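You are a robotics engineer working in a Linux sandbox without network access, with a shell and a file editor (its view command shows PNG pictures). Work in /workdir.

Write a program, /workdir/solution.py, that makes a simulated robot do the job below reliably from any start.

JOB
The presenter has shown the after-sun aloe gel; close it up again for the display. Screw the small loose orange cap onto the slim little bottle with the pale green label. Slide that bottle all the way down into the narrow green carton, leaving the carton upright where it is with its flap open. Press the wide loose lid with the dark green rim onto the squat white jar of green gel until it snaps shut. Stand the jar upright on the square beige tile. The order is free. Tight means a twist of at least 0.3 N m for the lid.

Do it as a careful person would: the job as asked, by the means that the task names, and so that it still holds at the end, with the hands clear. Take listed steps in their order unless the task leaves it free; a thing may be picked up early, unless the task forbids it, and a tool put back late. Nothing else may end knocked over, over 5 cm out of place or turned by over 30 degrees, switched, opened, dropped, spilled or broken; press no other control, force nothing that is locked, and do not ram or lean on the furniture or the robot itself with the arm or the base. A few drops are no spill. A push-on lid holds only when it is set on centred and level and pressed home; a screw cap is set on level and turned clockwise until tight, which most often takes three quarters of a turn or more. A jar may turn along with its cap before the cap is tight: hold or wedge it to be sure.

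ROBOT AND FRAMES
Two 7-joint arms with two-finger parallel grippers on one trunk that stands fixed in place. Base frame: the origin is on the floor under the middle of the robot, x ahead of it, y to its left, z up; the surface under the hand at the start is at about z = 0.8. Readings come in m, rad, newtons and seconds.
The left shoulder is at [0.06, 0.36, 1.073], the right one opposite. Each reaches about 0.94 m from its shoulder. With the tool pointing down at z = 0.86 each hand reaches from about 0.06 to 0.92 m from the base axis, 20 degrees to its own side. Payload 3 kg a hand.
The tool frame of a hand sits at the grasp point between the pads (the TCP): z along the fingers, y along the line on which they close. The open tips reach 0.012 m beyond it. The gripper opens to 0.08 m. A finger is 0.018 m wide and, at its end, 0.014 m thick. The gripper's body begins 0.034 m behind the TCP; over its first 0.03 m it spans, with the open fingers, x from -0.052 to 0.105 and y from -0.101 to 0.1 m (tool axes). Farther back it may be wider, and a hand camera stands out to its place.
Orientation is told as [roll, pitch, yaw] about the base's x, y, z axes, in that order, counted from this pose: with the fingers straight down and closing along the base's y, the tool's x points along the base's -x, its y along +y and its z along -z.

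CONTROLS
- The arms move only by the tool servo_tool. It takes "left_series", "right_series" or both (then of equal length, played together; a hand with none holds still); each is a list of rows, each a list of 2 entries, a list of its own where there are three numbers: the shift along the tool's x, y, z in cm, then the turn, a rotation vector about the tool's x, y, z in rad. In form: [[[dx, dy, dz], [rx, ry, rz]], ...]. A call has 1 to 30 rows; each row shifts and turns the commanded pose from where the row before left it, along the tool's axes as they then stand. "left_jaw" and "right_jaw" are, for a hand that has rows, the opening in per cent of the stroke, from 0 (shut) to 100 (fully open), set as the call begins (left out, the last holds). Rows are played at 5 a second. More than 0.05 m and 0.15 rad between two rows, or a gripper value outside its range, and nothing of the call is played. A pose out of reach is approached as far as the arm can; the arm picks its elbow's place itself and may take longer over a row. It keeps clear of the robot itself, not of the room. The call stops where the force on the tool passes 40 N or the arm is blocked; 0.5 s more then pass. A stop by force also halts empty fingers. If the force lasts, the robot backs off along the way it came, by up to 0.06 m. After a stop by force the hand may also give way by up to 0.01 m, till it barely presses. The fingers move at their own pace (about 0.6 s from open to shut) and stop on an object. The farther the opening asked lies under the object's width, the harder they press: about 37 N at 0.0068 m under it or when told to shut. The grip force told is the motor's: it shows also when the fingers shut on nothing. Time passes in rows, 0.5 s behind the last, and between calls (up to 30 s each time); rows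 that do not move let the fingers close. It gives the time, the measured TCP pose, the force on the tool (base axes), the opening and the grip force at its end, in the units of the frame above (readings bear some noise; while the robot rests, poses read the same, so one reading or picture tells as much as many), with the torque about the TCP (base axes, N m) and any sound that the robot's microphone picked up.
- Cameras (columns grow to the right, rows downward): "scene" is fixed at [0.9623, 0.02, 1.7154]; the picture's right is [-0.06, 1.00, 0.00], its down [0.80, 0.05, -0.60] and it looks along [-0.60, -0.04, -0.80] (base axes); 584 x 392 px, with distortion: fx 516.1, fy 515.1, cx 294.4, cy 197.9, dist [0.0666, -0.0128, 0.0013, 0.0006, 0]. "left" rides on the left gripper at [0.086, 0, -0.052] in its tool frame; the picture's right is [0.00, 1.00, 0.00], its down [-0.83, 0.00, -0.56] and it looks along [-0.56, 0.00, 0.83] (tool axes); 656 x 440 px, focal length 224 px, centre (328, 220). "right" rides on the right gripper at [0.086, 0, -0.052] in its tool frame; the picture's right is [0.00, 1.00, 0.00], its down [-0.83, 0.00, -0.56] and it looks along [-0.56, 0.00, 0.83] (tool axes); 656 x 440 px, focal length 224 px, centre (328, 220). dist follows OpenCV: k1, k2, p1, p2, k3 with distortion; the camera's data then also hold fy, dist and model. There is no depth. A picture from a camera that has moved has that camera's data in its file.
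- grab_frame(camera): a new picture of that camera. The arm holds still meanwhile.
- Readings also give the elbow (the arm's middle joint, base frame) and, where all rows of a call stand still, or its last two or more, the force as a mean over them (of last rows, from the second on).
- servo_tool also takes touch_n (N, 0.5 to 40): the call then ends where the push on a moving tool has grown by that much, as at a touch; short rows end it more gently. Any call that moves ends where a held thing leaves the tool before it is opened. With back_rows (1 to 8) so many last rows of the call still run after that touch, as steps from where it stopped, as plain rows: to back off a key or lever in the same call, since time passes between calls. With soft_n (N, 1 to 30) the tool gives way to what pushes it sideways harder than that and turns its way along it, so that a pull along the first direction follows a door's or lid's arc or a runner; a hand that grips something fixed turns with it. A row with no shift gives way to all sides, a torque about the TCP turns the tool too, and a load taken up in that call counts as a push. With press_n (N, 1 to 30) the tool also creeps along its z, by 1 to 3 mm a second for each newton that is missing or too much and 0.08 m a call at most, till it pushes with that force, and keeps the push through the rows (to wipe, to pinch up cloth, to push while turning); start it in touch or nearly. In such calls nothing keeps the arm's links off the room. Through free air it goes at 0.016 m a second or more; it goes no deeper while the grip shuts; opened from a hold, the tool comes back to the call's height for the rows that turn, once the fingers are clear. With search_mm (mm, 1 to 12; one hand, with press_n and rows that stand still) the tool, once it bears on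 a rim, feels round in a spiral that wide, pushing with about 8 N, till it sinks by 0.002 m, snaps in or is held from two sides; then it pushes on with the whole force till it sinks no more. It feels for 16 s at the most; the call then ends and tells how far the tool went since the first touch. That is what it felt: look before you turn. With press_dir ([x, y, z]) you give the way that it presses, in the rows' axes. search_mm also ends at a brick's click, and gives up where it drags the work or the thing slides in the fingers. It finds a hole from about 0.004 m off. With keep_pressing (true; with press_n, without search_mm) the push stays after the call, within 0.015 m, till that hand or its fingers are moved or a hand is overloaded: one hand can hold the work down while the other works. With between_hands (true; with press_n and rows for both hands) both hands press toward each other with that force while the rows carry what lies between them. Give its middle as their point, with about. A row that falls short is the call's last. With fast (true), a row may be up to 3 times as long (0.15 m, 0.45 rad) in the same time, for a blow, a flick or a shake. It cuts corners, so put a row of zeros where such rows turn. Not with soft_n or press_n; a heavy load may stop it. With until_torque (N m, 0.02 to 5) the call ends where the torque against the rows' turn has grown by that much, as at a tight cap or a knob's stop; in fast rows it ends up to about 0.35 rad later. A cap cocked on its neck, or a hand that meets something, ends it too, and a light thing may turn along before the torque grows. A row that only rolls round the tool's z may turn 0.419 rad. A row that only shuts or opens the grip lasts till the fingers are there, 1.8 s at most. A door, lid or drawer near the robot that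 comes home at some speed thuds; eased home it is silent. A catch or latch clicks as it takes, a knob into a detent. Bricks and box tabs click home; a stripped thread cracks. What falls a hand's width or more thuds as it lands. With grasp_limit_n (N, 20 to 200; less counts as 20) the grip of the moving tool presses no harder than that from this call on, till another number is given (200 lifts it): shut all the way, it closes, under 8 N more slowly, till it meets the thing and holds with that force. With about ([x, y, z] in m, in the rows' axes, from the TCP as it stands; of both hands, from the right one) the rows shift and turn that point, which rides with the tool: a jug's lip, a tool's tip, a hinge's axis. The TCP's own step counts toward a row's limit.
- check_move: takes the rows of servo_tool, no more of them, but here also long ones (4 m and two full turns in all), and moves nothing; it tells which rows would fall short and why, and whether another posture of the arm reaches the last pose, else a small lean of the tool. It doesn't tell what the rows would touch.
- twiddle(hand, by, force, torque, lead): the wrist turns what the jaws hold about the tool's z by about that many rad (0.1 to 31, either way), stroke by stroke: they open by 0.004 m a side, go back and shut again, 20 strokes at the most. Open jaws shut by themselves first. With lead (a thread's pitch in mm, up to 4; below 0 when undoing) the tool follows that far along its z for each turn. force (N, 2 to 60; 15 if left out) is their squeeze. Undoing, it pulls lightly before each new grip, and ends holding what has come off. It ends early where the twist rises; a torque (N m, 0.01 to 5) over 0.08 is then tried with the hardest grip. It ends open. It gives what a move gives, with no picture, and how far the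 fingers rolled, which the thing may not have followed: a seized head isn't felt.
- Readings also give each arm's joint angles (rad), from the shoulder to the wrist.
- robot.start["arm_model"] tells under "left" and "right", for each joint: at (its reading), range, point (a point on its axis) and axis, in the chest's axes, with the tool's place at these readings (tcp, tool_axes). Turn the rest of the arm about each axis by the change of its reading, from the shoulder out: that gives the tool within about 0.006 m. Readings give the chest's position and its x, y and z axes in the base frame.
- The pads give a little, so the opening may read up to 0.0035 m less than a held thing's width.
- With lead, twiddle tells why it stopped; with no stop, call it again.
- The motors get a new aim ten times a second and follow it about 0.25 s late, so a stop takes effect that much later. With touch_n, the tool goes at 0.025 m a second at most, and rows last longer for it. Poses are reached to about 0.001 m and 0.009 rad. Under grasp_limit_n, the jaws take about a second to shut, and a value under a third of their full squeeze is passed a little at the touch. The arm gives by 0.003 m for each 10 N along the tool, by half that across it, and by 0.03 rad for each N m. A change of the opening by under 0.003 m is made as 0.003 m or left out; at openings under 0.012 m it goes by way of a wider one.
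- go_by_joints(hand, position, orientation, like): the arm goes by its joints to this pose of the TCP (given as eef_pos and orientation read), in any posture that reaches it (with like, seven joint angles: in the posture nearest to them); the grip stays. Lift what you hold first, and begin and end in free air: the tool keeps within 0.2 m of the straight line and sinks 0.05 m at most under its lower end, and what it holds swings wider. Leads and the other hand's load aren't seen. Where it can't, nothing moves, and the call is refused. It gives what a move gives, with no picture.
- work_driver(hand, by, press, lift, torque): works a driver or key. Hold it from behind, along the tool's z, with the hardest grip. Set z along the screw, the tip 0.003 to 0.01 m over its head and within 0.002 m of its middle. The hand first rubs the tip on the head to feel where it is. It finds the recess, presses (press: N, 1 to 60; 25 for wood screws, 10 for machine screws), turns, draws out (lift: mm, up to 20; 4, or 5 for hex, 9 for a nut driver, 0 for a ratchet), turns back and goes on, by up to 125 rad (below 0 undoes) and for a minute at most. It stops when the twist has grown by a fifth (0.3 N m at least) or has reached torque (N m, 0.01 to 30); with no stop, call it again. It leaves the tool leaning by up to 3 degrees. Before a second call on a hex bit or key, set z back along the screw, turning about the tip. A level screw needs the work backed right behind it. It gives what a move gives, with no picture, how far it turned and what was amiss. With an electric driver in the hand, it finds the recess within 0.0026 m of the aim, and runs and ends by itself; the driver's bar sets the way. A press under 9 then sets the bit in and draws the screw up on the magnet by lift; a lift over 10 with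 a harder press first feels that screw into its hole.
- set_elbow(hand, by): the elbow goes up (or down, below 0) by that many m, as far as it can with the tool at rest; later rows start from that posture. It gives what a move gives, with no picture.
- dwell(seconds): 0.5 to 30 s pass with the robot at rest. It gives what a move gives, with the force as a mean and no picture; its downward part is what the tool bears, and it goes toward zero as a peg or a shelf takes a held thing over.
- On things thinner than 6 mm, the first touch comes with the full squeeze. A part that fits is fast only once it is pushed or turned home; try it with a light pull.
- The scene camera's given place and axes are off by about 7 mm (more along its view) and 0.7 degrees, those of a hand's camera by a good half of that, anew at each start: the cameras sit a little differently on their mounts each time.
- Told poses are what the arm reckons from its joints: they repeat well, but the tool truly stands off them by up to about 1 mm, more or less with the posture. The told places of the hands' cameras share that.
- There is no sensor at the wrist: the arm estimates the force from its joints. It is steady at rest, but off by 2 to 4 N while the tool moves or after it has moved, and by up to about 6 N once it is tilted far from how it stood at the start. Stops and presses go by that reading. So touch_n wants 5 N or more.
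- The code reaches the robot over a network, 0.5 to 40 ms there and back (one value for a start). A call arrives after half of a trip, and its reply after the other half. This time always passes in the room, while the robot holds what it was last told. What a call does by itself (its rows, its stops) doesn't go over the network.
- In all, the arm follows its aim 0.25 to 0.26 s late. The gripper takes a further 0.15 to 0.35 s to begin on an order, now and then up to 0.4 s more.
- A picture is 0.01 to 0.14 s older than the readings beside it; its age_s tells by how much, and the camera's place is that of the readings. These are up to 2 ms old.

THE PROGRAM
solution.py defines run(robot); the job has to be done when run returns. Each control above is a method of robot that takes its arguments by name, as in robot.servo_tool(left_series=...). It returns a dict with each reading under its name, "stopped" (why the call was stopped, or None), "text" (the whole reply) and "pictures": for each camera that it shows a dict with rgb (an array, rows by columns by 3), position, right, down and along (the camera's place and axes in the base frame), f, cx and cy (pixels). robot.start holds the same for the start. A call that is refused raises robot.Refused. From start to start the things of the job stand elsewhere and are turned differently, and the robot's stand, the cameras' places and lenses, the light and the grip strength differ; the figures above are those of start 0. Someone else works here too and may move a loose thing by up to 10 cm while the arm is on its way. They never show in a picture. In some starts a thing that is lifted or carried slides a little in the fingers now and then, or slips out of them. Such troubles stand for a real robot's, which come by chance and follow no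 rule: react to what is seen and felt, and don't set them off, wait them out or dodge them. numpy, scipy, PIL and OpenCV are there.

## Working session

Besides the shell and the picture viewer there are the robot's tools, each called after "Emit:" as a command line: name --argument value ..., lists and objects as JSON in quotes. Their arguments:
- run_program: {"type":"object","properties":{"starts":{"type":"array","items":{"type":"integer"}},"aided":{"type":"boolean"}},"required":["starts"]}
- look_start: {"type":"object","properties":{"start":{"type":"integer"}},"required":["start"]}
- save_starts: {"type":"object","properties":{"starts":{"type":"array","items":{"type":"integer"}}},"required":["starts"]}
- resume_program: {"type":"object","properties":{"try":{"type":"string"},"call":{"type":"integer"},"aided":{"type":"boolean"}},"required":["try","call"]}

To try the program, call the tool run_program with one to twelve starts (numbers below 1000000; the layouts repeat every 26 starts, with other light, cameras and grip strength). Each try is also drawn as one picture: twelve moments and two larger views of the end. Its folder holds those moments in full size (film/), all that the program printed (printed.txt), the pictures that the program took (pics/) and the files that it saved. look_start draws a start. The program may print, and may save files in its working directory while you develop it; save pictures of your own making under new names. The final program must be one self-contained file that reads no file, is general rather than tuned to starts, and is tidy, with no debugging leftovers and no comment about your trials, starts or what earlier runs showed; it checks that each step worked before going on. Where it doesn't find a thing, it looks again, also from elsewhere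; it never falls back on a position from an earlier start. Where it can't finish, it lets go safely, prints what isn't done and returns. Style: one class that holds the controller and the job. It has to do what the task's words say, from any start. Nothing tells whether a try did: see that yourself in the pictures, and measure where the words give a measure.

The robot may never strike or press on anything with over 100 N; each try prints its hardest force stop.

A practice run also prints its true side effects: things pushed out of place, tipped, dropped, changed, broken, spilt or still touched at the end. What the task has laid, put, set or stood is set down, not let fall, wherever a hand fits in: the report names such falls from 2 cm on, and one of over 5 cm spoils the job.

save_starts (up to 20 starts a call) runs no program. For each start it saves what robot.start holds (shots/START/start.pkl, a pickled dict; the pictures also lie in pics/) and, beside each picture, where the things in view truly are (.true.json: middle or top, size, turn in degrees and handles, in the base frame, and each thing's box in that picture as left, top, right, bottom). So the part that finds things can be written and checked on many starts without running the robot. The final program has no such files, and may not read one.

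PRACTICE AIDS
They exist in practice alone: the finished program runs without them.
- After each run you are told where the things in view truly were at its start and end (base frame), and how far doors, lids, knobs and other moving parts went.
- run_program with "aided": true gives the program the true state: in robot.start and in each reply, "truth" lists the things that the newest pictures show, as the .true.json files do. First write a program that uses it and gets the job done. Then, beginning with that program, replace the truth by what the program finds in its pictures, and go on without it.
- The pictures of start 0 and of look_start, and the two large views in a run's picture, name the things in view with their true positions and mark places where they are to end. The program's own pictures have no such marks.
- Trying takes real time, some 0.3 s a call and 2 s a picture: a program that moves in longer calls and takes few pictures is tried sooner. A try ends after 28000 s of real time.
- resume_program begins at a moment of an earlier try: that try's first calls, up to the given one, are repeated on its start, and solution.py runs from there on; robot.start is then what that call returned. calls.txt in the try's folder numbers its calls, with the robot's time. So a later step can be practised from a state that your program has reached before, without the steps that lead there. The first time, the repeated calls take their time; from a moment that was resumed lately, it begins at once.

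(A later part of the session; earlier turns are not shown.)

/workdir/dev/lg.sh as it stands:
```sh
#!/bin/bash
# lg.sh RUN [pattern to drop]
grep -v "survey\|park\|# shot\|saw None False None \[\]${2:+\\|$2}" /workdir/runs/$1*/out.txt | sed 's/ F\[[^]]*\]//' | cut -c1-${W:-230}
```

```bash
cd /workdir/dev; W=260 ./lg.sh 030_start3034 | grep -n "carton\|SETBACK\|box_bottle\|release" | head -30; echo; W=260 ./lg.sh 030_start3028 | sed -n 20,80p
```

```text
1:  # found {'carton': (0.92, [0.5, 0.0, 0.0], 0.0), 'bottle': (0.88, [1.2, -0.2, 0.0], 0.0), 'jar': (0.96, [1.2, 0.1, -0.5], 0.0), 'lid': (0.91, [1.0, -0.5, 0.0], 0.0), 'cap': (0.98, [1.6, -0.5, 0.0], 0.0), 'tile': (0.92, [3.0, 0.8, 0.0], 0.0)} missing [] 2726
15:28 t49 release/jaws l [0.52,0.36,0.9212][0.002,0.026,-0.086] Tz-0.1/0.03 o0.0444 g0.0    bottle[0.515,0.36,0.861]y-28t0
30:43 t70 release/jaws l [0.5804,0.1402,0.8349][-0.001,0.0,-0.485] Tz-0.24/0.02 o0.0798 g0.1    
84:  # saw carton True (0.96, [1.1, -0.9, 0.0]) []
85:98 t153 pack_bottle/box_bottle l [0.4738,-0.0829,1.0729][-0.013,0.05,-0.88] Tz-0.1/-0.05 o0.0224 g36.6    bottle[0.471,-0.08,1.005]y-167t0 cap[0.471,-0.08,1.061]y5t0
86:99 t158 box_bottle/touch l [0.4747,-0.0842,0.9514][-0.003,0.052,-0.88] Tz0.04/-0.09 o0.0224 g37.1    bottle[0.472,-0.081,0.883]y-167t0 cap[0.472,-0.081,0.94]y5t0
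87:100 t159 release/jaws l [0.4748,-0.0843,0.9511][-0.003,0.052,-0.88] Tz0.05/-0.09 o0.0324 g0.1    bottle[0.476,-0.077,0.883]y-169t1 cap[0.475,-0.078,0.939]y3t1
113:126 t202 release/jaws r [0.5415,-0.233,0.8689][0.0,-0.002,0.0] Tz0.04/-0.22 o0.08 g0.2    
115:  # found {'full carton': (0.9, [-0.1, -0.5, 0.0], 0.0), 'shut jar': (0.88, [0.1, 0.2, -0.5], 0.0), 'tile': (0.92, [2.1, 0.8, 0.0], 0.0)} missing [] 2728

32 t51 screw_cap_on/set_on l [0.3826,0.0209,0.9393][-0.002,-0.003,0.806] Tz0.01/0.08 o0.0224 g34.2    cap[0.383,0.021,0.934]y-27t0
33 t52 set_on/touch l [0.3831,0.0207,0.9354][-0.002,-0.003,0.806] Tz0.03/0.1 o0.0224 g34.1  TOUCH  cap[0.383,0.02,0.93]y-27t0
34 t53 screw_cap_on/set_on l [0.383,0.0228,0.9388][-0.001,0.005,0.815] Tz0.04/0.09 o0.0224 g33.8    cap[0.383,0.023,0.933]y-26t0
35 t54 set_on/touch l [0.3831,0.0225,0.9348][0.0,0.005,0.815] Tz0.1/0.17 o0.0224 g33.7  TOUCH  cap[0.384,0.022,0.929]y-26t0
36 t55 screw_cap_on/set_on l [0.3822,0.0222,0.9398][0.005,-0.005,0.807] Tz0.0/0.17 o0.0224 g34.0    cap[0.382,0.022,0.934]y-27t0
37 t56 set_on/touch l [0.3825,0.0218,0.9355][0.005,-0.005,0.804] Tz-0.03/0.17 o0.0224 g34.0  TOUCH  cap[0.383,0.022,0.93]y-27t0
38 t57 screw_cap_on/set_on l [0.383,0.0214,0.9391][-0.003,0.005,0.813] Tz-0.01/0.21 o0.0224 g33.9    cap[0.383,0.021,0.934]y-26t0
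39 t59 set_on/touch l [0.3838,0.0214,0.9259][-0.003,0.005,0.813] Tz-0.02/0.21 o0.0224 g33.9  TOUCH  bottle[0.384,0.021,0.861]y108t0 cap[0.384,0.021,0.921]y-26t0
40 t60 pack_bottle/screw_cap_on l [0.384,0.0211,0.9258][-0.002,0.005,0.813] Tz0.0/0.2 o0.0224 g34.1    cap[0.384,0.021,0.92]y-26t0
41 t66 screw_cap_on/screw l [0.3854,0.0213,0.9234][-0.005,0.005,-2.705] Tz-0.07/0.06 o0.0224 g34.2    bottle[0.385,0.021,0.861]y101t0 cap[0.385,0.021,0.918]y132t0
42 t69 screw_cap_on/screw l [0.3861,0.0199,0.923][0.002,0.009,2.292] Tz0.17/0.07 o0.0224 g33.9    bottle[0.386,0.02,0.861]y75t0 cap[0.386,0.02,0.918]y58t0
43 t71 pack_bottle/screw_cap_on l [0.3848,0.0213,0.959][-0.004,0.0,2.292] Tz0.04/0.06 o0.0224 g33.9    bottle[0.385,0.022,0.897]y75t1 cap[0.385,0.021,0.954]y58t1
  # held capped bottle 0.79 [ 1.600e-03 -1.000e-04 -1.237e-01  3.000e-04 -9.100e-03  0.000e+00] [-0.6, 0.3, -0.7]
46 t78 tighten_cap/travel l [0.4411,0.0463,1.1124][0.0,0.003,0.005] Tz-0.02/-0.09 o0.0224 g34.1    bottle[0.442,0.046,1.05]y-56t0 cap[0.442,0.046,1.107]y-73t0
47 t79 tighten_cap/travel l [0.4496,0.0496,1.1328][-0.002,0.007,0.541] Tz0.12/0.01 o0.0224 g33.5    bottle[0.45,0.049,1.071]y-25t0 cap[0.45,0.049,1.128]y-42t0
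  # held capped bottle 0.82 [ 0.0007 -0.     -0.1211  0.001  -0.0231  0.    ] [-1.3, -0.1, 1.7]
49 t81 pack_bottle/tighten_cap l [0.4515,0.0516,1.1308][-0.005,0.019,0.543] Tz-0.04/0.01 o0.0224 g34.3    bottle[0.452,0.05,1.069]y-25t1 cap[0.452,0.051,1.125]y-42t1
50 t81 tighten_cap/jaws r [0.331,-0.5583,1.2003][0.0,-0.004,0.004] Tz0.01/-0.03 o0.0802 g0.0    bottle[0.452,0.05,1.068]y-25t1
51 t86 pack_bottle/tighten_cap r [0.4496,-0.098,1.1805][-0.036,-1.452,1.609] Tz0.25/0.0 o0.0802 g0.1 ('E',[0.1691,-0.6469,1.185],[1.68,-1.31,-1.19,2.67,0.3,0.33,-1.45])   bottle[0.452,0.05,1.069]y-25t1 cap[0.452,0.051,1.126]y-42t1
52 t88 pack_bottle/tighten_cap r [0.4495,-0.019,1.0597][0.002,-1.45,1.571] Tz0.21/0.02 o0.0802 g0.0 ('E',[0.2699,-0.603,1.1312],[2.02,-1.4,-1.51,2.66,0.23,0.03,-1.68])   bottle[0.452,0.05,1.068]y-25t1 cap[0.452,0.051,1.125]y-42t1
53 t89 pack_bottle/tighten_cap r [0.4491,0.0498,1.0594][0.009,-1.448,1.564] Tz0.25/0.02 o0.0802 g0.0 ('E',[0.3241,-0.544,1.126],[2.27,-1.41,-1.53,2.56,0.22,-0.11,-1.66])   bottle[0.452,0.05,1.069]y-25t1
54 t90 tighten_cap/jaws r [0.4501,0.0497,1.0593][0.049,-1.449,1.524] Tz0.29/0.0 o0.0289 g33.8 ('E',[0.325,-0.5438,1.126],[2.27,-1.41,-1.53,2.56,0.23,-0.11,-1.66])   bottle[0.45,0.05,1.069]y-25t1 cap[0.451,0.051,1.125]y-42t1
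55 t91 twist/screw l [0.4508,0.0511,1.1304][-0.006,0.024,0.328] Tz0.44/-0.31 o0.0224 g34.6    bottle[0.45,0.05,1.069]y-26t1 cap[0.451,0.051,1.125]y-54t1
56 t92 twist/screw l [0.4512,0.0508,1.1305][-0.005,0.021,0.097] Tz0.52/-0.54 o0.0224 g34.0    bottle[0.451,0.05,1.069]y-28t1 cap[0.451,0.051,1.125]y-67t1
57 t93 twist/screw l [0.4506,0.0509,1.13][-0.005,0.023,-0.136] Tz0.49/-0.36 o0.0232 g33.7    bottle[0.451,0.049,1.069]y-29t1 cap[0.452,0.05,1.125]y-74t1
58 t94 twist/screw l [0.4516,0.0503,1.1307][-0.007,0.021,-0.366] Tz0.27/-0.38 o0.0228 g34.0    cap[0.451,0.05,1.126]y-73t1
59 t95 twist/screw l [0.4511,0.0508,1.1303][0.0,0.026,-0.601] Tz0.17/0.1 o0.0224 g34.2    bottle[0.45,0.051,1.069]y-39t0 cap[0.45,0.051,1.125]y-83t0
60 t96 twist/screw l [0.4505,0.0492,1.1305][-0.005,0.021,-0.821] Tz0.67/-0.36 o0.0224 g33.9    bottle[0.45,0.049,1.069]y-51t0 cap[0.45,0.05,1.126]y-95t0
61 t97 twist/screw l [0.4511,0.0501,1.1305][-0.004,0.023,-1.061] Tz0.44/-0.16 o0.0224 g34.1    bottle[0.45,0.051,1.069]y-64t0 cap[0.45,0.051,1.126]y-109t0
62 t98 twist/screw l [0.451,0.0497,1.1306][-0.005,0.028,-1.29] Tz0.6/-0.26 o0.0228 g34.2    bottle[0.45,0.053,1.069]y-76t2 cap[0.451,0.051,1.126]y-121t2
63 t99 twist/screw l [0.4498,0.0487,1.1304][-0.002,0.025,-1.522] Tz0.43/-0.11 o0.0228 g34.1    bottle[0.449,0.053,1.069]y-86t3 cap[0.45,0.05,1.126]y-130t3
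64 t100 twist/screw l [0.4498,0.049,1.1302][-0.007,0.022,-1.758] Tz0.35/-0.02 o0.0228 g33.1    bottle[0.45,0.053,1.069]y-99t3 cap[0.45,0.05,1.125]y-143t3
65 t100 twist/screw l [0.4499,0.049,1.1303][-0.009,0.023,-1.742] Tz0.02/0.33 o0.0228 g34.4    
66 t101 tighten_cap/jaws l [0.45,0.0486,1.1307][-0.009,0.023,-1.729] Tz-0.03/0.21 o0.0437 g0.1    bottle[0.449,0.054,1.069]y-99t3 cap[0.449,0.051,1.125]y-143t3
67 t102 pack_bottle/tighten_cap l [0.4496,0.0487,1.1384][-0.009,0.023,-1.729] Tz-0.06/0.2 o0.0437 g0.0    bottle[0.45,0.054,1.069]y-99t3 cap[0.45,0.051,1.125]y-143t3
68 t104 tighten_cap/jaws l [0.4495,0.0487,1.1384][-0.009,0.023,-1.729] Tz-0.05/0.18 o0.0224 g33.6    
69 t105 tighten_cap/jaws r [0.4498,0.0501,1.0597][0.015,-1.449,1.557] Tz0.18/-0.06 o0.0798 g0.0 ('E',[0.325,-0.5439,1.1262],[2.28,-1.41,-1.53,2.56,0.22,-0.11,-1.66])   
70 t107 pack_bottle/tighten_cap r [0.4496,-0.0997,1.1801][0.026,-1.445,1.546] Tz-0.03/0.01 o0.0798 g0.1 ('E',[0.1662,-0.6471,1.187],[1.67,-1.3,-1.19,2.67,0.3,0.34,-1.44])   bottle[0.45,0.053,1.068]y-99t3
72 t114 put/travel l [0.4403,0.04,0.9594][0.0,0.023,-0.787] Tz0.04/-0.03 o0.0224 g33.9    bottle[0.437,0.043,0.89]y-45t3 cap[0.439,0.042,0.946]y-89t3
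73 t118 put/touch l [0.4405,0.0397,0.9309][0.0,0.025,-0.789] Tz0.1/-0.01 o0.0224 g33.6  TOUCH  bottle[0.437,0.043,0.861]y-45t3 cap[0.439,0.041,0.918]y-89t3
74 t119 release/jaws l [0.4398,0.0405,0.931][0.0,0.025,-0.789] Tz0.06/-0.05 o0.0437 g0.1    bottle[0.434,0.046,0.861]y-45t0 cap[0.434,0.046,0.918]y-89t0
75 t120 take/put l [0.441,0.0394,0.9812][0.0,0.023,-0.789] Tz0.04/0.07 o0.0437 g0.0    cap[0.434,0.046,0.917]y-89t0
78 t126 pick/jaws r [0.3295,-0.56,1.1977][0.005,-0.003,-0.002] Tz0.06/0.08 o0.0437 g0.0    
79 t130 approach/travel r [0.4401,0.0427,1.0008][0.002,-0.003,0.719] Tz0.13/0.08 o0.0437 g0.1    
  # saw capped bottle True (0.88, [0.1, 0.2, 0.0]) []
81 t131 approach/travel r [0.4344,0.0461,0.9643][0.003,-0.007,0.728] Tz0.13/0.11 o0.0437 g0.1    
  # saw capped bottle True (0.91, [-0.1, -0.1, 0.0]) []
83 t132 take/pick r [0.4346,0.0461,0.9429][0.002,0.002,0.728] Tz0.24/0.06 o0.0437 g0.1    
84 t134 pick/touch r [0.4346,0.0457,0.9241][0.003,0.002,0.728] Tz0.25/0.11 o0.0437 g0.0    
85 t136 pick/jaws r [0.4346,0.0457,0.9241][-0.005,0.002,0.728] Tz0.19/0.11 o0.0228 g33.6    cap[0.434,0.046,0.918]y-89t0
86 t137 take/pick r [0.4338,0.0457,0.9491][-0.005,0.002,0.728] Tz-0.13/0.1 o0.0228 g34.0    bottle[0.434,0.045,0.886]y-45t0 cap[0.434,0.045,0.942]y-89t0
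87 t138 take/pick r [0.4345,0.0463,0.9842][0.003,0.0,0.728] Tz-0.14/0.1 o0.0228 g34.2    bottle[0.434,0.046,0.921]y-45t1 cap[0.434,0.046,0.977]y-89t1
  # held capped bottle 0.9 [ 0.0007  0.0009 -0.1248  0.006  -0.0041  0.    ] [0.3, 1.2, -0.6]
90 t142 approach/travel r [0.4538,-0.2809,1.14][0.002,-0.002,0.744] Tz0.09/0.14 o0.0228 g33.7    bottle[0.453,-0.281,1.077]y-44t1 cap[0.453,-0.281,1.133]y-88t1
  # held capped bottle 0.89 [ 0.0008  0.0012 -0.125   0.0087 -0.0031  0.    ] [0.8, 1.2, -1.0]
  # saw carton True (0.89, [1.0, 0.3, 0.0]) []
92 t143 pack_bottle/box_bottle r [0.4552,-0.2807,1.0687][-0.007,0.0,0.743] Tz0.29/0.19 o0.0228 g34.5    bottle[0.455,-0.281,1.005]y-44t0 cap[0.455,-0.281,1.062]y-88t0
93 t149 box_bottle/touch r [0.4543,-0.2802,0.9492][-0.014,0.0,0.749] Tz0.25/0.19 o0.0228 g34.4    bottle[0.454,-0.281,0.886]y-44t0 cap[0.454,-0.281,0.943]y-88t0
94 t150 release/jaws r [0.4545,-0.2804,0.9492][-0.016,0.0,0.749] Tz0.14/0.18 o0.0319 g0.3    bottle[0.454,-0.28,0.863]y-44t0 cap[0.454,-0.28,0.919]y-88t0
97 t158 pick/jaws l [0.3284,0.5596,1.2001][0.0,-0.005,0.004] Tz0.06/0.08 o0.0794 g0.0    
98 t162 approach/travel l [0.5506,-0.0896,1.0008][0.0,0.003,-0.831] Tz0.15/-0.1 o0.0794 g0.2    
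```

```bash
cd /workdir/dev; cat src/a_head.py src/b_motion.py
```

```text
"""Closes up the aloe gel: caps the bottle and boxes it, shuts the jar and stands it on its tile.

Things are found by fitting models of their colours and outlines to the hand cameras' pictures.
A hand's pose and a thing's place are both [x, y, z, roll, pitch, yaw]; a place is that of the thing's foot.
"""
from contextlib import suppress
from itertools import combinations, product
from types import SimpleNamespace

import cv2
import numpy as np
from scipy.ndimage import binary_opening, map_coordinates
from scipy.optimize import least_squares
from scipy.spatial.transform import Rotation

HANDS = ("left", "right")
OTHER = {"left": "right", "right": "left"}
SIDE = {"left": 1.0, "right": -1.0}
DOWN = np.diag([-1.0, 1.0, -1.0])
STILL = [[0.0, 0.0, 0.0], [0.0, 0.0, 0.0]]
STROKE = 0.08  # the widest opening
TIP = 0.012  # how far the fingertips reach beyond the TCP
TABLE = 0.8
HIGH = 1.14  # the height from which a hand comes in
TIGHT = 0.33  # the twist, in N m, that the cap has to take

# Radius and height of the round things.
ROUND = {"cap": (0.012, 0.016), "bottle": (0.015, 0.122), "capped bottle": (0.015, 0.126),
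         "lid": (0.036, 0.0095), "jar": (0.032, 0.049), "shut jar": (0.036, 0.053)}
# Height of the TCP over the thing's foot, the width gripped there and the opening to come with.
GRIP = {"cap": (0.0142, 0.024, 0.044), "bottle": (0.121, 0.0175, 0.044),
        "capped bottle": (0.124, 0.024, 0.044), "lid": (0.0142, 0.072, 0.08),
        "jar": (0.035, 0.064, 0.08), "shut jar": (0.05, 0.072, 0.08)}
# The body and the top of a thing that has been closed, and the height of the top's foot.
CLOSED = {"capped bottle": ("bottle", "cap", 0.11), "shut jar": ("jar", "lid", 0.044)}
# The things that have gone into another.
PARTS = {"capped bottle": ("cap",), "shut jar": ("lid",), "full carton": ("bottle", "cap")}
# Half the widths, and the height.
CARTON = (0.020, 0.023, 0.136)
TILE = (0.06, 0.012)
# Leans of the hand to get past a neighbour and to take a fallen thing; the hold on a fallen cap's two ends.
LEANS = (-0.45, -0.3, -0.15, 0.15, 0.3)
STEEP = (0.8,)
END_TO_END = (0.008, 0.016)
# The hand and the wrist without the fingers: low and high corners of boxes in the tool frame.
HAND_BOXES = [[-0.026, -0.104, -0.125, 0.026, 0.104, -0.034],
              [-0.053, -0.018, -0.088, 0.0, 0.018, -0.048],
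              [0.0, -0.016, -0.105, 0.108, 0.016, -0.05],
              [-0.047, -0.047, -0.31, 0.047, 0.047, -0.11],
              [-0.03, -0.097, -0.168, 0.03, 0.097, -0.11]]

# A hand camera's place and axes as built, in the hand's frame (the base's axes when it points down).
MOUNT = (DOWN @ [0.0864, 0.0, -0.0521], DOWN @ [[0, -0.8269, -0.5623], [1, 0, 0], [0, -0.5623, 0.8269]])
# Ranges of log(red / green), log(blue / green) and log(green), each less the cloth's.
COLOURS = {"cloth": ((-0.03, 0.03), (-0.03, 0.03), (-0.9, 0.6)),
           "beige": ((0.06, 0.14), (-0.12, -0.02), (-0.7, 0.5)),
           "orange": ((0.0, 0.35), (-1.5, -0.38), (-1.1, 0.6)),
           "amber": ((-0.07, 0.35), (-1.5, -0.14), (-1.1, 0.8)),
           "teal": ((-1.2, -0.28), (0.03, 0.35), (-2.5, -0.3)),
           "white": ((-0.24, -0.07), (0.0, 0.2), (-0.7, 0.7)),
           "pale": ((-0.27, -0.1), (-0.3, -0.08), (-0.8, 0.7)),
           "bleached": ((-0.27, -0.1), (-0.1, 0.0), (-0.8, 0.9)),
           "deep": ((-0.5, -0.14), (-0.4, 0.1), (-3.0, -0.35))}
COLOUR_SLACK = (0.025, 0.03, 0.15)
SURE = 0.5  # the score from which a match counts
# The left hand's x, y, z and pitch for each round of looking over the table.
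LOOKOUTS = [[(0.55, 0.3, 1.13, 0.33), (0.52, 0.06, 1.14, 0.42)], [(0.66, 0.2, 1.1, 0.2)], [(0.45, 0.18, 1.1, 0.6)]]


def turn_of(pose):
    """The rotation of a pose or a place, as a matrix."""
    return Rotation.from_euler("xyz", pose[..., 3:]).as_matrix()


def axes(pose):
    """The tool's axes, as columns."""
    return turn_of(pose) @ DOWN


def placed(points, pose):
    """Points of a thing's own frame where they are at its pose, or at each of several."""
    return points @ np.swapaxes(turn_of(pose), -1, -2) + pose[..., None, :3]


def along(place, height):
    """The point of a thing's axis at that height over its foot."""
    return placed(np.array([0.0, 0.0, height]), place)[0]


def lies(place):
    """Whether a thing at that place is on its side."""
    return 0 < place[4] < np.pi


def lowest(name, place):
    return placed(SOLIDS[name][0], place)[:, 2].min()


def best_of(matches):
    """The match with the highest score."""
    return max(matches, key=lambda match: match[0])


def wrapped(angle):
    return (angle + np.pi) % (2 * np.pi) - np.pi


def raised(pose, by):
    return pose + np.array([0.0, 0.0, by, 0.0, 0.0, 0.0])


def backed(pose, by):
    """The pose drawn back along the fingers."""
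    return pose - np.r_[by * axes(pose)[:, 2], 0.0, 0.0, 0.0]


def way_out(pose, height):
    """The poses by which a hand draws back along its fingers and then rises to that height."""
    back = backed(pose, np.clip(height - pose[2], 0.0, 0.16))
    return [back, raised(back, max(height - back[2], 0.0))]


def between(start, goal, step, turn):
    """Evenly spaced poses after start, up to goal."""
    change = goal - start
    count = np.ceil(max(np.linalg.norm(change[:3]) / step, np.abs(change[3:]).sum() / turn, 1.0))
    return [start + change * share for share in np.arange(1, count + 1) / count]


def circle(count):
    angle = np.linspace(0.0, 2 * np.pi, count, endpoint=False)
    return np.c_[np.cos(angle), np.sin(angle), np.zeros(count)]


def drum(radius, *heights, count=36):
    return np.vstack([radius * circle(count) + [0, 0, z] for z in heights])


def block(low, high, counts=(2, 2, 2)):
    """A grid of points that fills a box."""
    return np.stack(np.meshgrid(*map(np.linspace, low, high, counts)), -1).reshape(-1, 3)


def finger_boxes(gap):
    return [[-0.0105, near, back, 0.0105, near + thick, front]
            for thick, back, front in ((0.016, -0.014, TIP), (0.029, -0.036, -0.014))
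            for near in (-gap / 2 - thick, gap / 2)]


def altered(view, **changes):
    return SimpleNamespace(**{**vars(view), **changes})


def eye(view):
    return placed(view.mount[0], view.pose)[0]


def project(view, points):
    local = (points - eye(view)) @ (turn_of(view.pose) @ view.mount[1])
    return view.focal * local[..., :2] / np.maximum(local[..., 2:], 1e-3) + view.centre


def pixels(image, at):
    """The image's values at these points; beyond it, those of its border."""
    at = np.clip(at + 0.5, 0, np.array(image.shape[::-1]) - 1).astype(int)
    return image[at[..., 1], at[..., 0]]


def masked(view, solids):
    """The view less what these convex solids cover."""
    free = view.free.copy()
    for points in solids:
        outline = cv2.convexHull(np.clip(project(view, points), -3000, 3000).round().astype(np.int32))
        cv2.fillConvexPoly(free, outline, 0)
        cv2.polylines(free, [outline], True, 0, 4)
    return altered(view, free=free)


# A surface is a row [point, normal] for each of its samples.

def facing(points, normal):
    return np.c_[points, np.broadcast_to(normal, points.shape)]


def wall(radius, low, high):
    return facing(drum(radius, *np.linspace(low, high, 3), count=12), drum(1.0, 0, 0, 0, count=12))


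def disc(inner, outer, height, up=1.0):
    return facing(np.vstack([drum(inner, height, count=6), drum(outer, height, count=10)]), [0, 0, up])


def panel(low, high):
    return facing(block(low, high, (4, 4, 1)), [0, 0, 1.0])


def carton_walls(low, high):
    return np.vstack([facing(block(np.r_[side - half, low], np.r_[side + half, high], counts), np.r_[np.sign(side), 0])
                      for s in (-1, 1) for side, half, counts in (
                          (np.array([s * CARTON[0], 0]), [0, 0.019], (1, 3, 3)),
                          (np.array([0, s * CARTON[1]]), [0.016, 0], (3, 1, 3)))])


def lid_surfaces(foot):
    return [("white", disc(0.008, 0.022, foot + 0.008)),
            ("teal", np.vstack([disc(0.03, 0.032, foot + 0.009), wall(0.035, foot + 0.003, foot + 0.006)]))]


def cap_surfaces(foot):
    side = wall(0.011, foot + 0.003, foot + 0.013)
    ends = [disc(0.003, 0.008, foot + 0.016), disc(0.0102, 0.0102, foot, -1.0)]
    return [("amber", np.vstack([*ends, side])), ("orange", side)]


def lid_outlines(foot):
    return [("dark", facing(drum(0.0348, foot, foot + 0.0083), 0.0)),
            ("light", facing(drum(0.0258, foot + 0.0077), [0, 0, 1.0]))]


CARTON_SOLIDS = [block([-CARTON[0], -CARTON[1], 0.0], CARTON, (4, 4, 11)),
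                 np.array([[CARTON[0] + out, y, CARTON[2] + up] for y in np.linspace(-CARTON[1], CARTON[1], 4)
                           for out, up in ((0.0, 0.0), (0.013, 0.003), (0.026, 0.005), (0.04, 0.008), (0.042, 0.022))])]
# Points all over the convex parts of each thing. The tile's lie within it, as fingers may come close to it.
SOLIDS = {name: [drum(radius, *np.linspace(0, height, 2 + int(height / 0.015)), count=6 + int(radius * 450))]
          for name, (radius, height) in ROUND.items()}
SOLIDS.update({"carton": CARTON_SOLIDS, "full carton": CARTON_SOLIDS,
               "tile": [block([-0.052, -0.052, 0.001], [0.052, 0.052, 0.001], (13, 13, 1))]})
BODY = [("pale", wall(0.014, 0.03, 0.07)), ("white", np.vstack([wall(0.014, 0.008, 0.018), wall(0.014, 0.082, 0.096)]))]
BOX = [("pale", carton_walls(0.025, 0.128)), ("pale", panel([0.025, -0.018, 0.139], [0.054, 0.018, 0.139]))]
# The coloured surfaces by which each thing is known. The middle of the first is the one to look for.
SURFACES = {
    "cap": cap_surfaces(0.0),
    "bottle": BODY + [("deep", disc(0.001, 0.003, 0.122)),
                      ("amber", facing(drum(0.0108, 0.1062, count=12), 0.7 * circle(12) + [0, 0, 0.3]))],
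    "capped bottle": cap_surfaces(0.11) + BODY,
    "lid": lid_surfaces(0.0),
    "jar": [("deep", disc(0.006, 0.016, 0.04)),
            ("white", np.vstack([wall(0.031, 0.012, 0.044), disc(0.031, 0.031, 0.049)]))],
    "shut jar": lid_surfaces(0.044) + [("white in any light", wall(0.031, 0.008, 0.028))],
    "carton": [("deep", panel([-0.012, -0.015, 0.136], [0.012, 0.015, 0.136])),
               ("deep", disc(0.002, 0.005, 0.128))] + BOX,
    "full carton": [("amber", disc(0.002, 0.005, 0.128))] + BOX,
    "tile": [("beige", panel([-0.035, -0.055, 0.012], [0.055, 0.055, 0.012])),
             ("white", panel([-0.057, -0.055, 0.012], [-0.044, 0.055, 0.012])),
             ("cloth", facing(np.clip(drum(0.1, 0.0, count=24), -0.072, 0.072), [0, 0, 1.0]))],
}
LABEL = ("pale", np.vstack([facing(drum(0.0152, 0.0245), [0, 0, 1.0]), facing(drum(0.0152, 0.075), [0, 0, -1.0])]))
OPENING = ("dark", facing(block([-0.0177, -0.0208, 0.136], [0.0177, 0.0208, 0.136], (2, 2, 1)), 0.0))
FLAP = ("pale", np.array([[x, s * y, z, 0, 0, up] for s in (-1, 1) for x, y, z, up in (
    (0.02, 0.023, 0.136, -1), (0.04, 0.0233, 0.1395, 0), (0.0594, 0.023, 0.143, -1))]))
PADS = [block([-0.009, s * 0.04, -0.0095], [0.0102, s * 0.0492, 0.0046]) for s in (-1, 1)]
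# Convex parts with a clear outline. A corner counts unless its normal is turned from the camera.
OUTLINES = {
    "cap": [("orange", facing(drum(0.0116, 0.0003, 0.0154), 0.0))],
    "bottle": [LABEL, ("dark", facing(drum(0.0076, 0.122), [0, 0, 1.0])),
               ("orange", facing(drum(0.01185, 0.105), circle(36)))],
    "capped bottle": [LABEL, ("orange", facing(drum(0.0118, 0.1046, 0.1254), 0.0))],
    "lid": lid_outlines(0.0),
    "jar": [("dark", facing(drum(0.03045, 0.049), circle(36)))],
    "shut jar": lid_outlines(0.044),
    "carton": [OPENING, FLAP],
    "full carton": [OPENING, FLAP],
    "tile": [("beige", facing(block([-0.04, -0.06, 0.012], [0.06, 0.06, 0.012], (2, 2, 1)), 0.0))],
    "pads": [("dark", facing(pad - MOUNT[0], pad * [0, 1, 0] * (np.abs(pad) < 0.045))) for pad in PADS],
}


class AloeGelJob:
    """The controller of the two arms, and the job."""

    def __init__(self, robot):
        self.robot = robot
        self.setbacks = (RuntimeError, ValueError, LookupError, cv2.error, robot.Refused)
        self.now = dict(robot.start)  # the newest readings
        self.aim = {hand: self.pose(hand) for hand in HANDS}  # the commanded poses
        self.gap = {hand: STROKE for hand in HANDS}  # the opening asked, or the width held
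        self.load = {hand: None for hand in HANDS}  # a held thing's name and its place in the hand's frame
        self.mount = {}  # how each camera sits on its hand
        self.at = {}  # the places of the things on the table
        self.tile = None  # the tile's place as last seen
        self.carton_home = None  # the carton's place before anything fell
        self.clutter = np.zeros((0, 3))  # points over whatever else lies on the table
        self.heard = ""
        self.begun = set()  # the closed or filled things that may be there by now
        self.made_fast = set()  # "cap" and "lid", once known to be tight
        self.upset = False  # whether things may have fallen over
        self.slant = 0.0  # turns the favoured stance, so that a new try differs from the last
        self.chance = np.random.default_rng(0)

    # ---- Moving ----

    def pose(self, hand):
        """The measured pose, its yaw counted on through the wrist's whole range."""
        pose = np.array(self.now[hand + "_eef_pos"] + self.now[hand + "_orientation"], float)
        middle = self.mid_yaw(hand, pose)
        pose[5] = middle + wrapped(pose[5] - middle)
        return pose

    def opening(self, hand):
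        return self.now[hand + "_opening"]

    def servo(self, hand, rows, **options):
        """Plays rows with one hand and returns why they were stopped, if they were."""
        reply = self.robot.servo_tool(**{hand + "_series": rows}, **options)
        self.now.update(reply)
        self.heard += str(reply.get("heard", ""))
        return reply["stopped"]

    def glide(self, hand, *goals, step=0.045, turn=0.14, **options):
        """Goes through the goals in straight lines; returns why it stopped early, or None."""
        path = [self.aim[hand]]
        for goal in goals:
            if not np.allclose(goal, path[-1]):
                path += between(path[-1], goal, step, turn)
        for begin in range(0, len(path) - 1, 30):
            part = path[begin:begin + 31]
            rows = [[(axes(a).T @ (b - a)[:3] * 100).tolist(),
                     Rotation.from_matrix(axes(a).T @ axes(b)).as_rotvec().tolist()]
                    for a, b in zip(part, part[1:])]
            stopped = self.servo(hand, rows, **options)
            self.aim[hand] = self.pose(hand) if stopped else part[-1]
            if stopped:
                return stopped
        return None

    def move(self, hand, *goals, **options):
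        """A move through free air, which has to arrive."""
        for way in (goals, goals[-1:]):
            stopped = self.glide(hand, *way, **options)
            self.check_loads()
            miss = self.pose(hand) - self.aim[hand]
            if stopped or np.linalg.norm(miss[:3]) > 0.012 or np.abs(miss[3:]).max() > 0.1:
                self.aim[hand] = self.pose(hand)
                raise RuntimeError(f"the {hand} hand did not arrive: {stopped or 'out of reach'}")
            self.aim[hand] = self.aim[hand] + 0.6 * miss
            if np.linalg.norm(miss[:3]) < 0.0025:
                return

    def touch(self, hand, goal, force=6.0, step=0.004):
        """Creeps toward the goal; true if something was met on the way."""
        stopped = self.glide(hand, goal, step=step, touch_n=force)
        self.check_loads()
        return bool(stopped)

    def jaws(self, hand, gap):
        self.gap[hand] = gap
        if self.servo(hand, [STILL], **{hand + "_jaw": 100 * gap / STROKE}):
            self.aim[hand] = self.pose(hand)
            raise RuntimeError(f"the {hand} fingers met something")

    def check_loads(self):
        for hand in HANDS:
            if self.load[hand] and self.opening(hand) < 0.7 * self.gap[hand]:
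                name, self.load[hand] = self.load[hand][0], None
                if self.carton_home is None:
                    self.carton_home = self.at.get("carton", self.at.get("full carton"))
                raise RuntimeError(f"the {name} slipped out of the {hand} hand")

    # ---- Reach ----

    def chain(self, hand, joints):
        """The TCP, the tool's axes, and each joint's point and axis at these joint angles."""
        model = self.robot.start["arm_model"][hand]
        turn, shift = np.eye(3), np.array(self.robot.start["chest position"])
        points, directions = [], []
        for point, axis, angle in zip(model["point"], model["axis"], joints - model["at"]):
            points.append(turn @ point + shift)
            directions.append(turn @ axis)
            step = cv2.Rodrigues(directions[-1] * angle)[0]
            turn, shift = step @ turn, step @ (shift - points[-1]) + points[-1]
        tcp, tool = turn @ model["tcp"] + shift, turn @ np.transpose(model["tool_axes"])
        return tcp, tool, np.array(points), np.array(directions)

    def posture(self, hand, pose):
        """Joint angles, elbow up and well inside their ranges, that reach the pose; else None."""
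        joints = np.array(self.robot.start["arm_model"][hand]["at"])
        low, high = np.transpose(self.robot.start["arm_model"][hand]["range"]) + [[0.1], [-0.1]]
        low[3], high[3] = 0.7, high[3] + 0.06
        if 0.1 < abs(pose[4]) < 1.0:
            low[5] = 0.5
        home = np.array(self.robot.start[hand + "_eef_pos"] + self.robot.start[hand + "_orientation"])
        for goal in between(home, pose, 0.1, 0.35) + [pose] * 6:
            tcp, tool, points, directions = self.chain(hand, joints)
            miss = np.r_[goal[:3] - tcp, Rotation.from_matrix(axes(goal) @ tool.T).as_rotvec()]
            jacobian = np.vstack([np.cross(directions, tcp - points).T, directions.T])
            upright = -0.3 * joints * (np.arange(7) == 2)
            change = np.linalg.solve(jacobian @ jacobian.T + 1e-4 * np.eye(6), miss - jacobian @ upright)
            joints = np.clip(joints + upright + jacobian.T @ change, low, high)
        return joints if np.linalg.norm(miss) < 0.003 else None

    def reaches(self, hand, *poses):
        return all(self.posture(hand, pose) is not None for pose in poses)

    def comes_to(self, hand, pose):
        """Whether the hand reaches the pose all the way in from high up."""
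        return self.reaches(hand, *way_out(pose, HIGH)[::-1], backed(pose, 0.05), pose)

    def shoulder(self, hand):
        return self.chain(hand, np.zeros(7))[2][0]

    def bearing(self, hand, point):
        return np.arctan2(*(point[:2] - self.shoulder(hand)[:2])[::-1])

    def mid_yaw(self, hand, point):
        """The yaw over the point at which the last joint is in the middle of its range."""
        return self.bearing(hand, point) - SIDE[hand] * np.pi / 4

    # ---- Room ----

    def obstacles(self, skip=()):
        solids = [placed(solid, self.at[name]) for name in self.at if name not in skip for solid in SOLIDS[name]]
        return np.vstack([np.zeros((0, 3)), *solids])

    def room(self, hand, poses, points, gap, laden=False, aloft=False):
        """The least distance of the hand from the points and the table; fingers and load shun the table only aloft."""
        boxes = HAND_BOXES + finger_boxes(gap)
        if laden and self.load[hand]:
            name, grip = self.load[hand]
            solid = placed(SOLIDS[name][0], grip) @ DOWN
            boxes = boxes + [np.r_[solid.min(axis=0), solid.max(axis=0)]]
        boxes = np.array(boxes)
        middle, half = (boxes[:, 3:] + boxes[:, :3]) / 2, (boxes[:, 3:] - boxes[:, :3]) / 2
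        shoulder, least = self.shoulder(hand), 0.1
        for pose in poses:
            tool = axes(pose)
            bottoms = pose[2] + middle @ tool[2] - half @ np.abs(tool[2])
            least = min(least, bottoms[:None if aloft else len(HAND_BOXES)].min() - TABLE)
            near = points[np.linalg.norm(points - pose[:3] + 0.1 * tool[:, 2], axis=1) < 0.3]
            if not len(near):
                continue
            beyond = np.abs(((near - pose[:3]) @ tool)[:, None] - middle) - half
            least = min(least, np.linalg.norm(np.maximum(beyond, 0), axis=2).min())
            flange = pose[:3] - 0.207 * tool[:, 2]
            across = np.cross(tool[:, 2], shoulder + [0, 0, 0.3] - flange)
            across /= np.linalg.norm(across)
            wrist = near - flange - 0.088 * np.cross(across, tool[:, 2])
            wrist -= np.outer(np.clip(wrist @ across, -0.08, 0.08), across)
            least = min(least, np.linalg.norm(wrist, axis=1).min() - 0.06)
        return least

    def stances(self, hand, point, gap, skip=(), leans=(0.0,), yaws=None, least=0.01, laden=False):
        """The poses with the TCP at the point that the hand can come straight in to, the roomiest first."""
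        points, bearing, middle = self.obstacles(skip), self.bearing(hand, point), self.mid_yaw(hand, point)
        yaws = middle + (np.radians(np.arange(-150, 151, 10)) if yaws is None else wrapped(np.array(yaws) - middle))
        ranked = []
        for lean in leans:
            height = point[2] + TIP * (np.cos(lean) - 1) + 0.0105 * abs(np.sin(lean))
            for yaw in yaws[np.abs(yaws - middle) < 2.7]:
                pose = np.r_[point[:2], height, 0.0, lean, yaw]
                way = [backed(pose, by) for by in (0.0, 0.02, 0.045, 0.07, 0.1, 0.13, 0.16)]
                room = self.room(hand, way, points, gap, laden)
                if room >= least:
                    merit = min(room, 0.035) + 0.5 * min(self.room(hand, way[:1], self.clutter, gap, laden), 0.02)
                    ranked.append((0.003 * abs(yaw - bearing - self.slant) + 0.03 * abs(lean) - merit, pose))
        ranked.sort(key=lambda entry: entry[0])
        return (pose for _, pose in ranked[:40] if self.comes_to(hand, pose))

    def stance(self, *arguments, **options):
        return next(self.stances(*arguments, **options), None)

    def travel(self, hand, goal):
        """Goes back, across and in to the goal, around things or no higher than it takes to keep clear."""
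        start, points = self.aim[hand], np.vstack([self.obstacles(), self.clutter])
        aside = np.r_[goal[1] - start[1], start[0] - goal[0], np.zeros(4)]
        for height in np.arange(min(start[2], goal[2]), 1.3, 0.02):
            out, back = way_out(start, height), way_out(goal, height)[::-1]
            for share in (0.0, -0.2, 0.2, -0.4, 0.4):
                via = (out[-1] + back[0]) / 2 + share * aside
                if share and not (0.36 < via[0] < 0.65 and abs(via[1]) < 0.35):
                    continue
                way = between(out[-1], via, 0.015, 0.1) + between(via, back[0], 0.015, 0.1)
                if (self.room(hand, way, points, self.gap[hand], laden=True, aloft=True) > 0.02
                        and self.reaches(hand, out[-1], via, back[0])):
                    return self.move(hand, *out, via, *back, goal, step=0.03 if self.load[hand] else 0.045)
        raise RuntimeError(f"the {hand} hand has no clear way")

    def park(self, hand):
        """Takes the hand up and to its own side, and the arm back to its usual posture."""
        rest = np.array([0.33, 0.56 * SIDE[hand], 1.2, 0.0, 0.0, 0.0])
        if np.abs(self.aim[hand] - rest).max() < 0.03:
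            return
        self.glide(hand, *way_out(self.aim[hand], 1.06))
        self.aim[hand] = self.pose(hand)
        self.glide(hand, rest)
        usual = self.posture(hand, rest)
        if np.abs(self.now[hand + "_joint angles"] - usual).max() > 0.6 and self.pose(hand)[2] > 1.05:
            self.now.update(self.robot.go_by_joints(hand=hand, position=rest[:3].tolist(), orientation=[0, 0, 0],
                                                    like=usual.tolist()))
            self.aim[hand] = rest
        if np.abs(self.pose(hand) - rest).max() > 0.03:
            self.aim[hand] = self.pose(hand)
            raise RuntimeError(f"the {hand} hand did not get out of the way")
```

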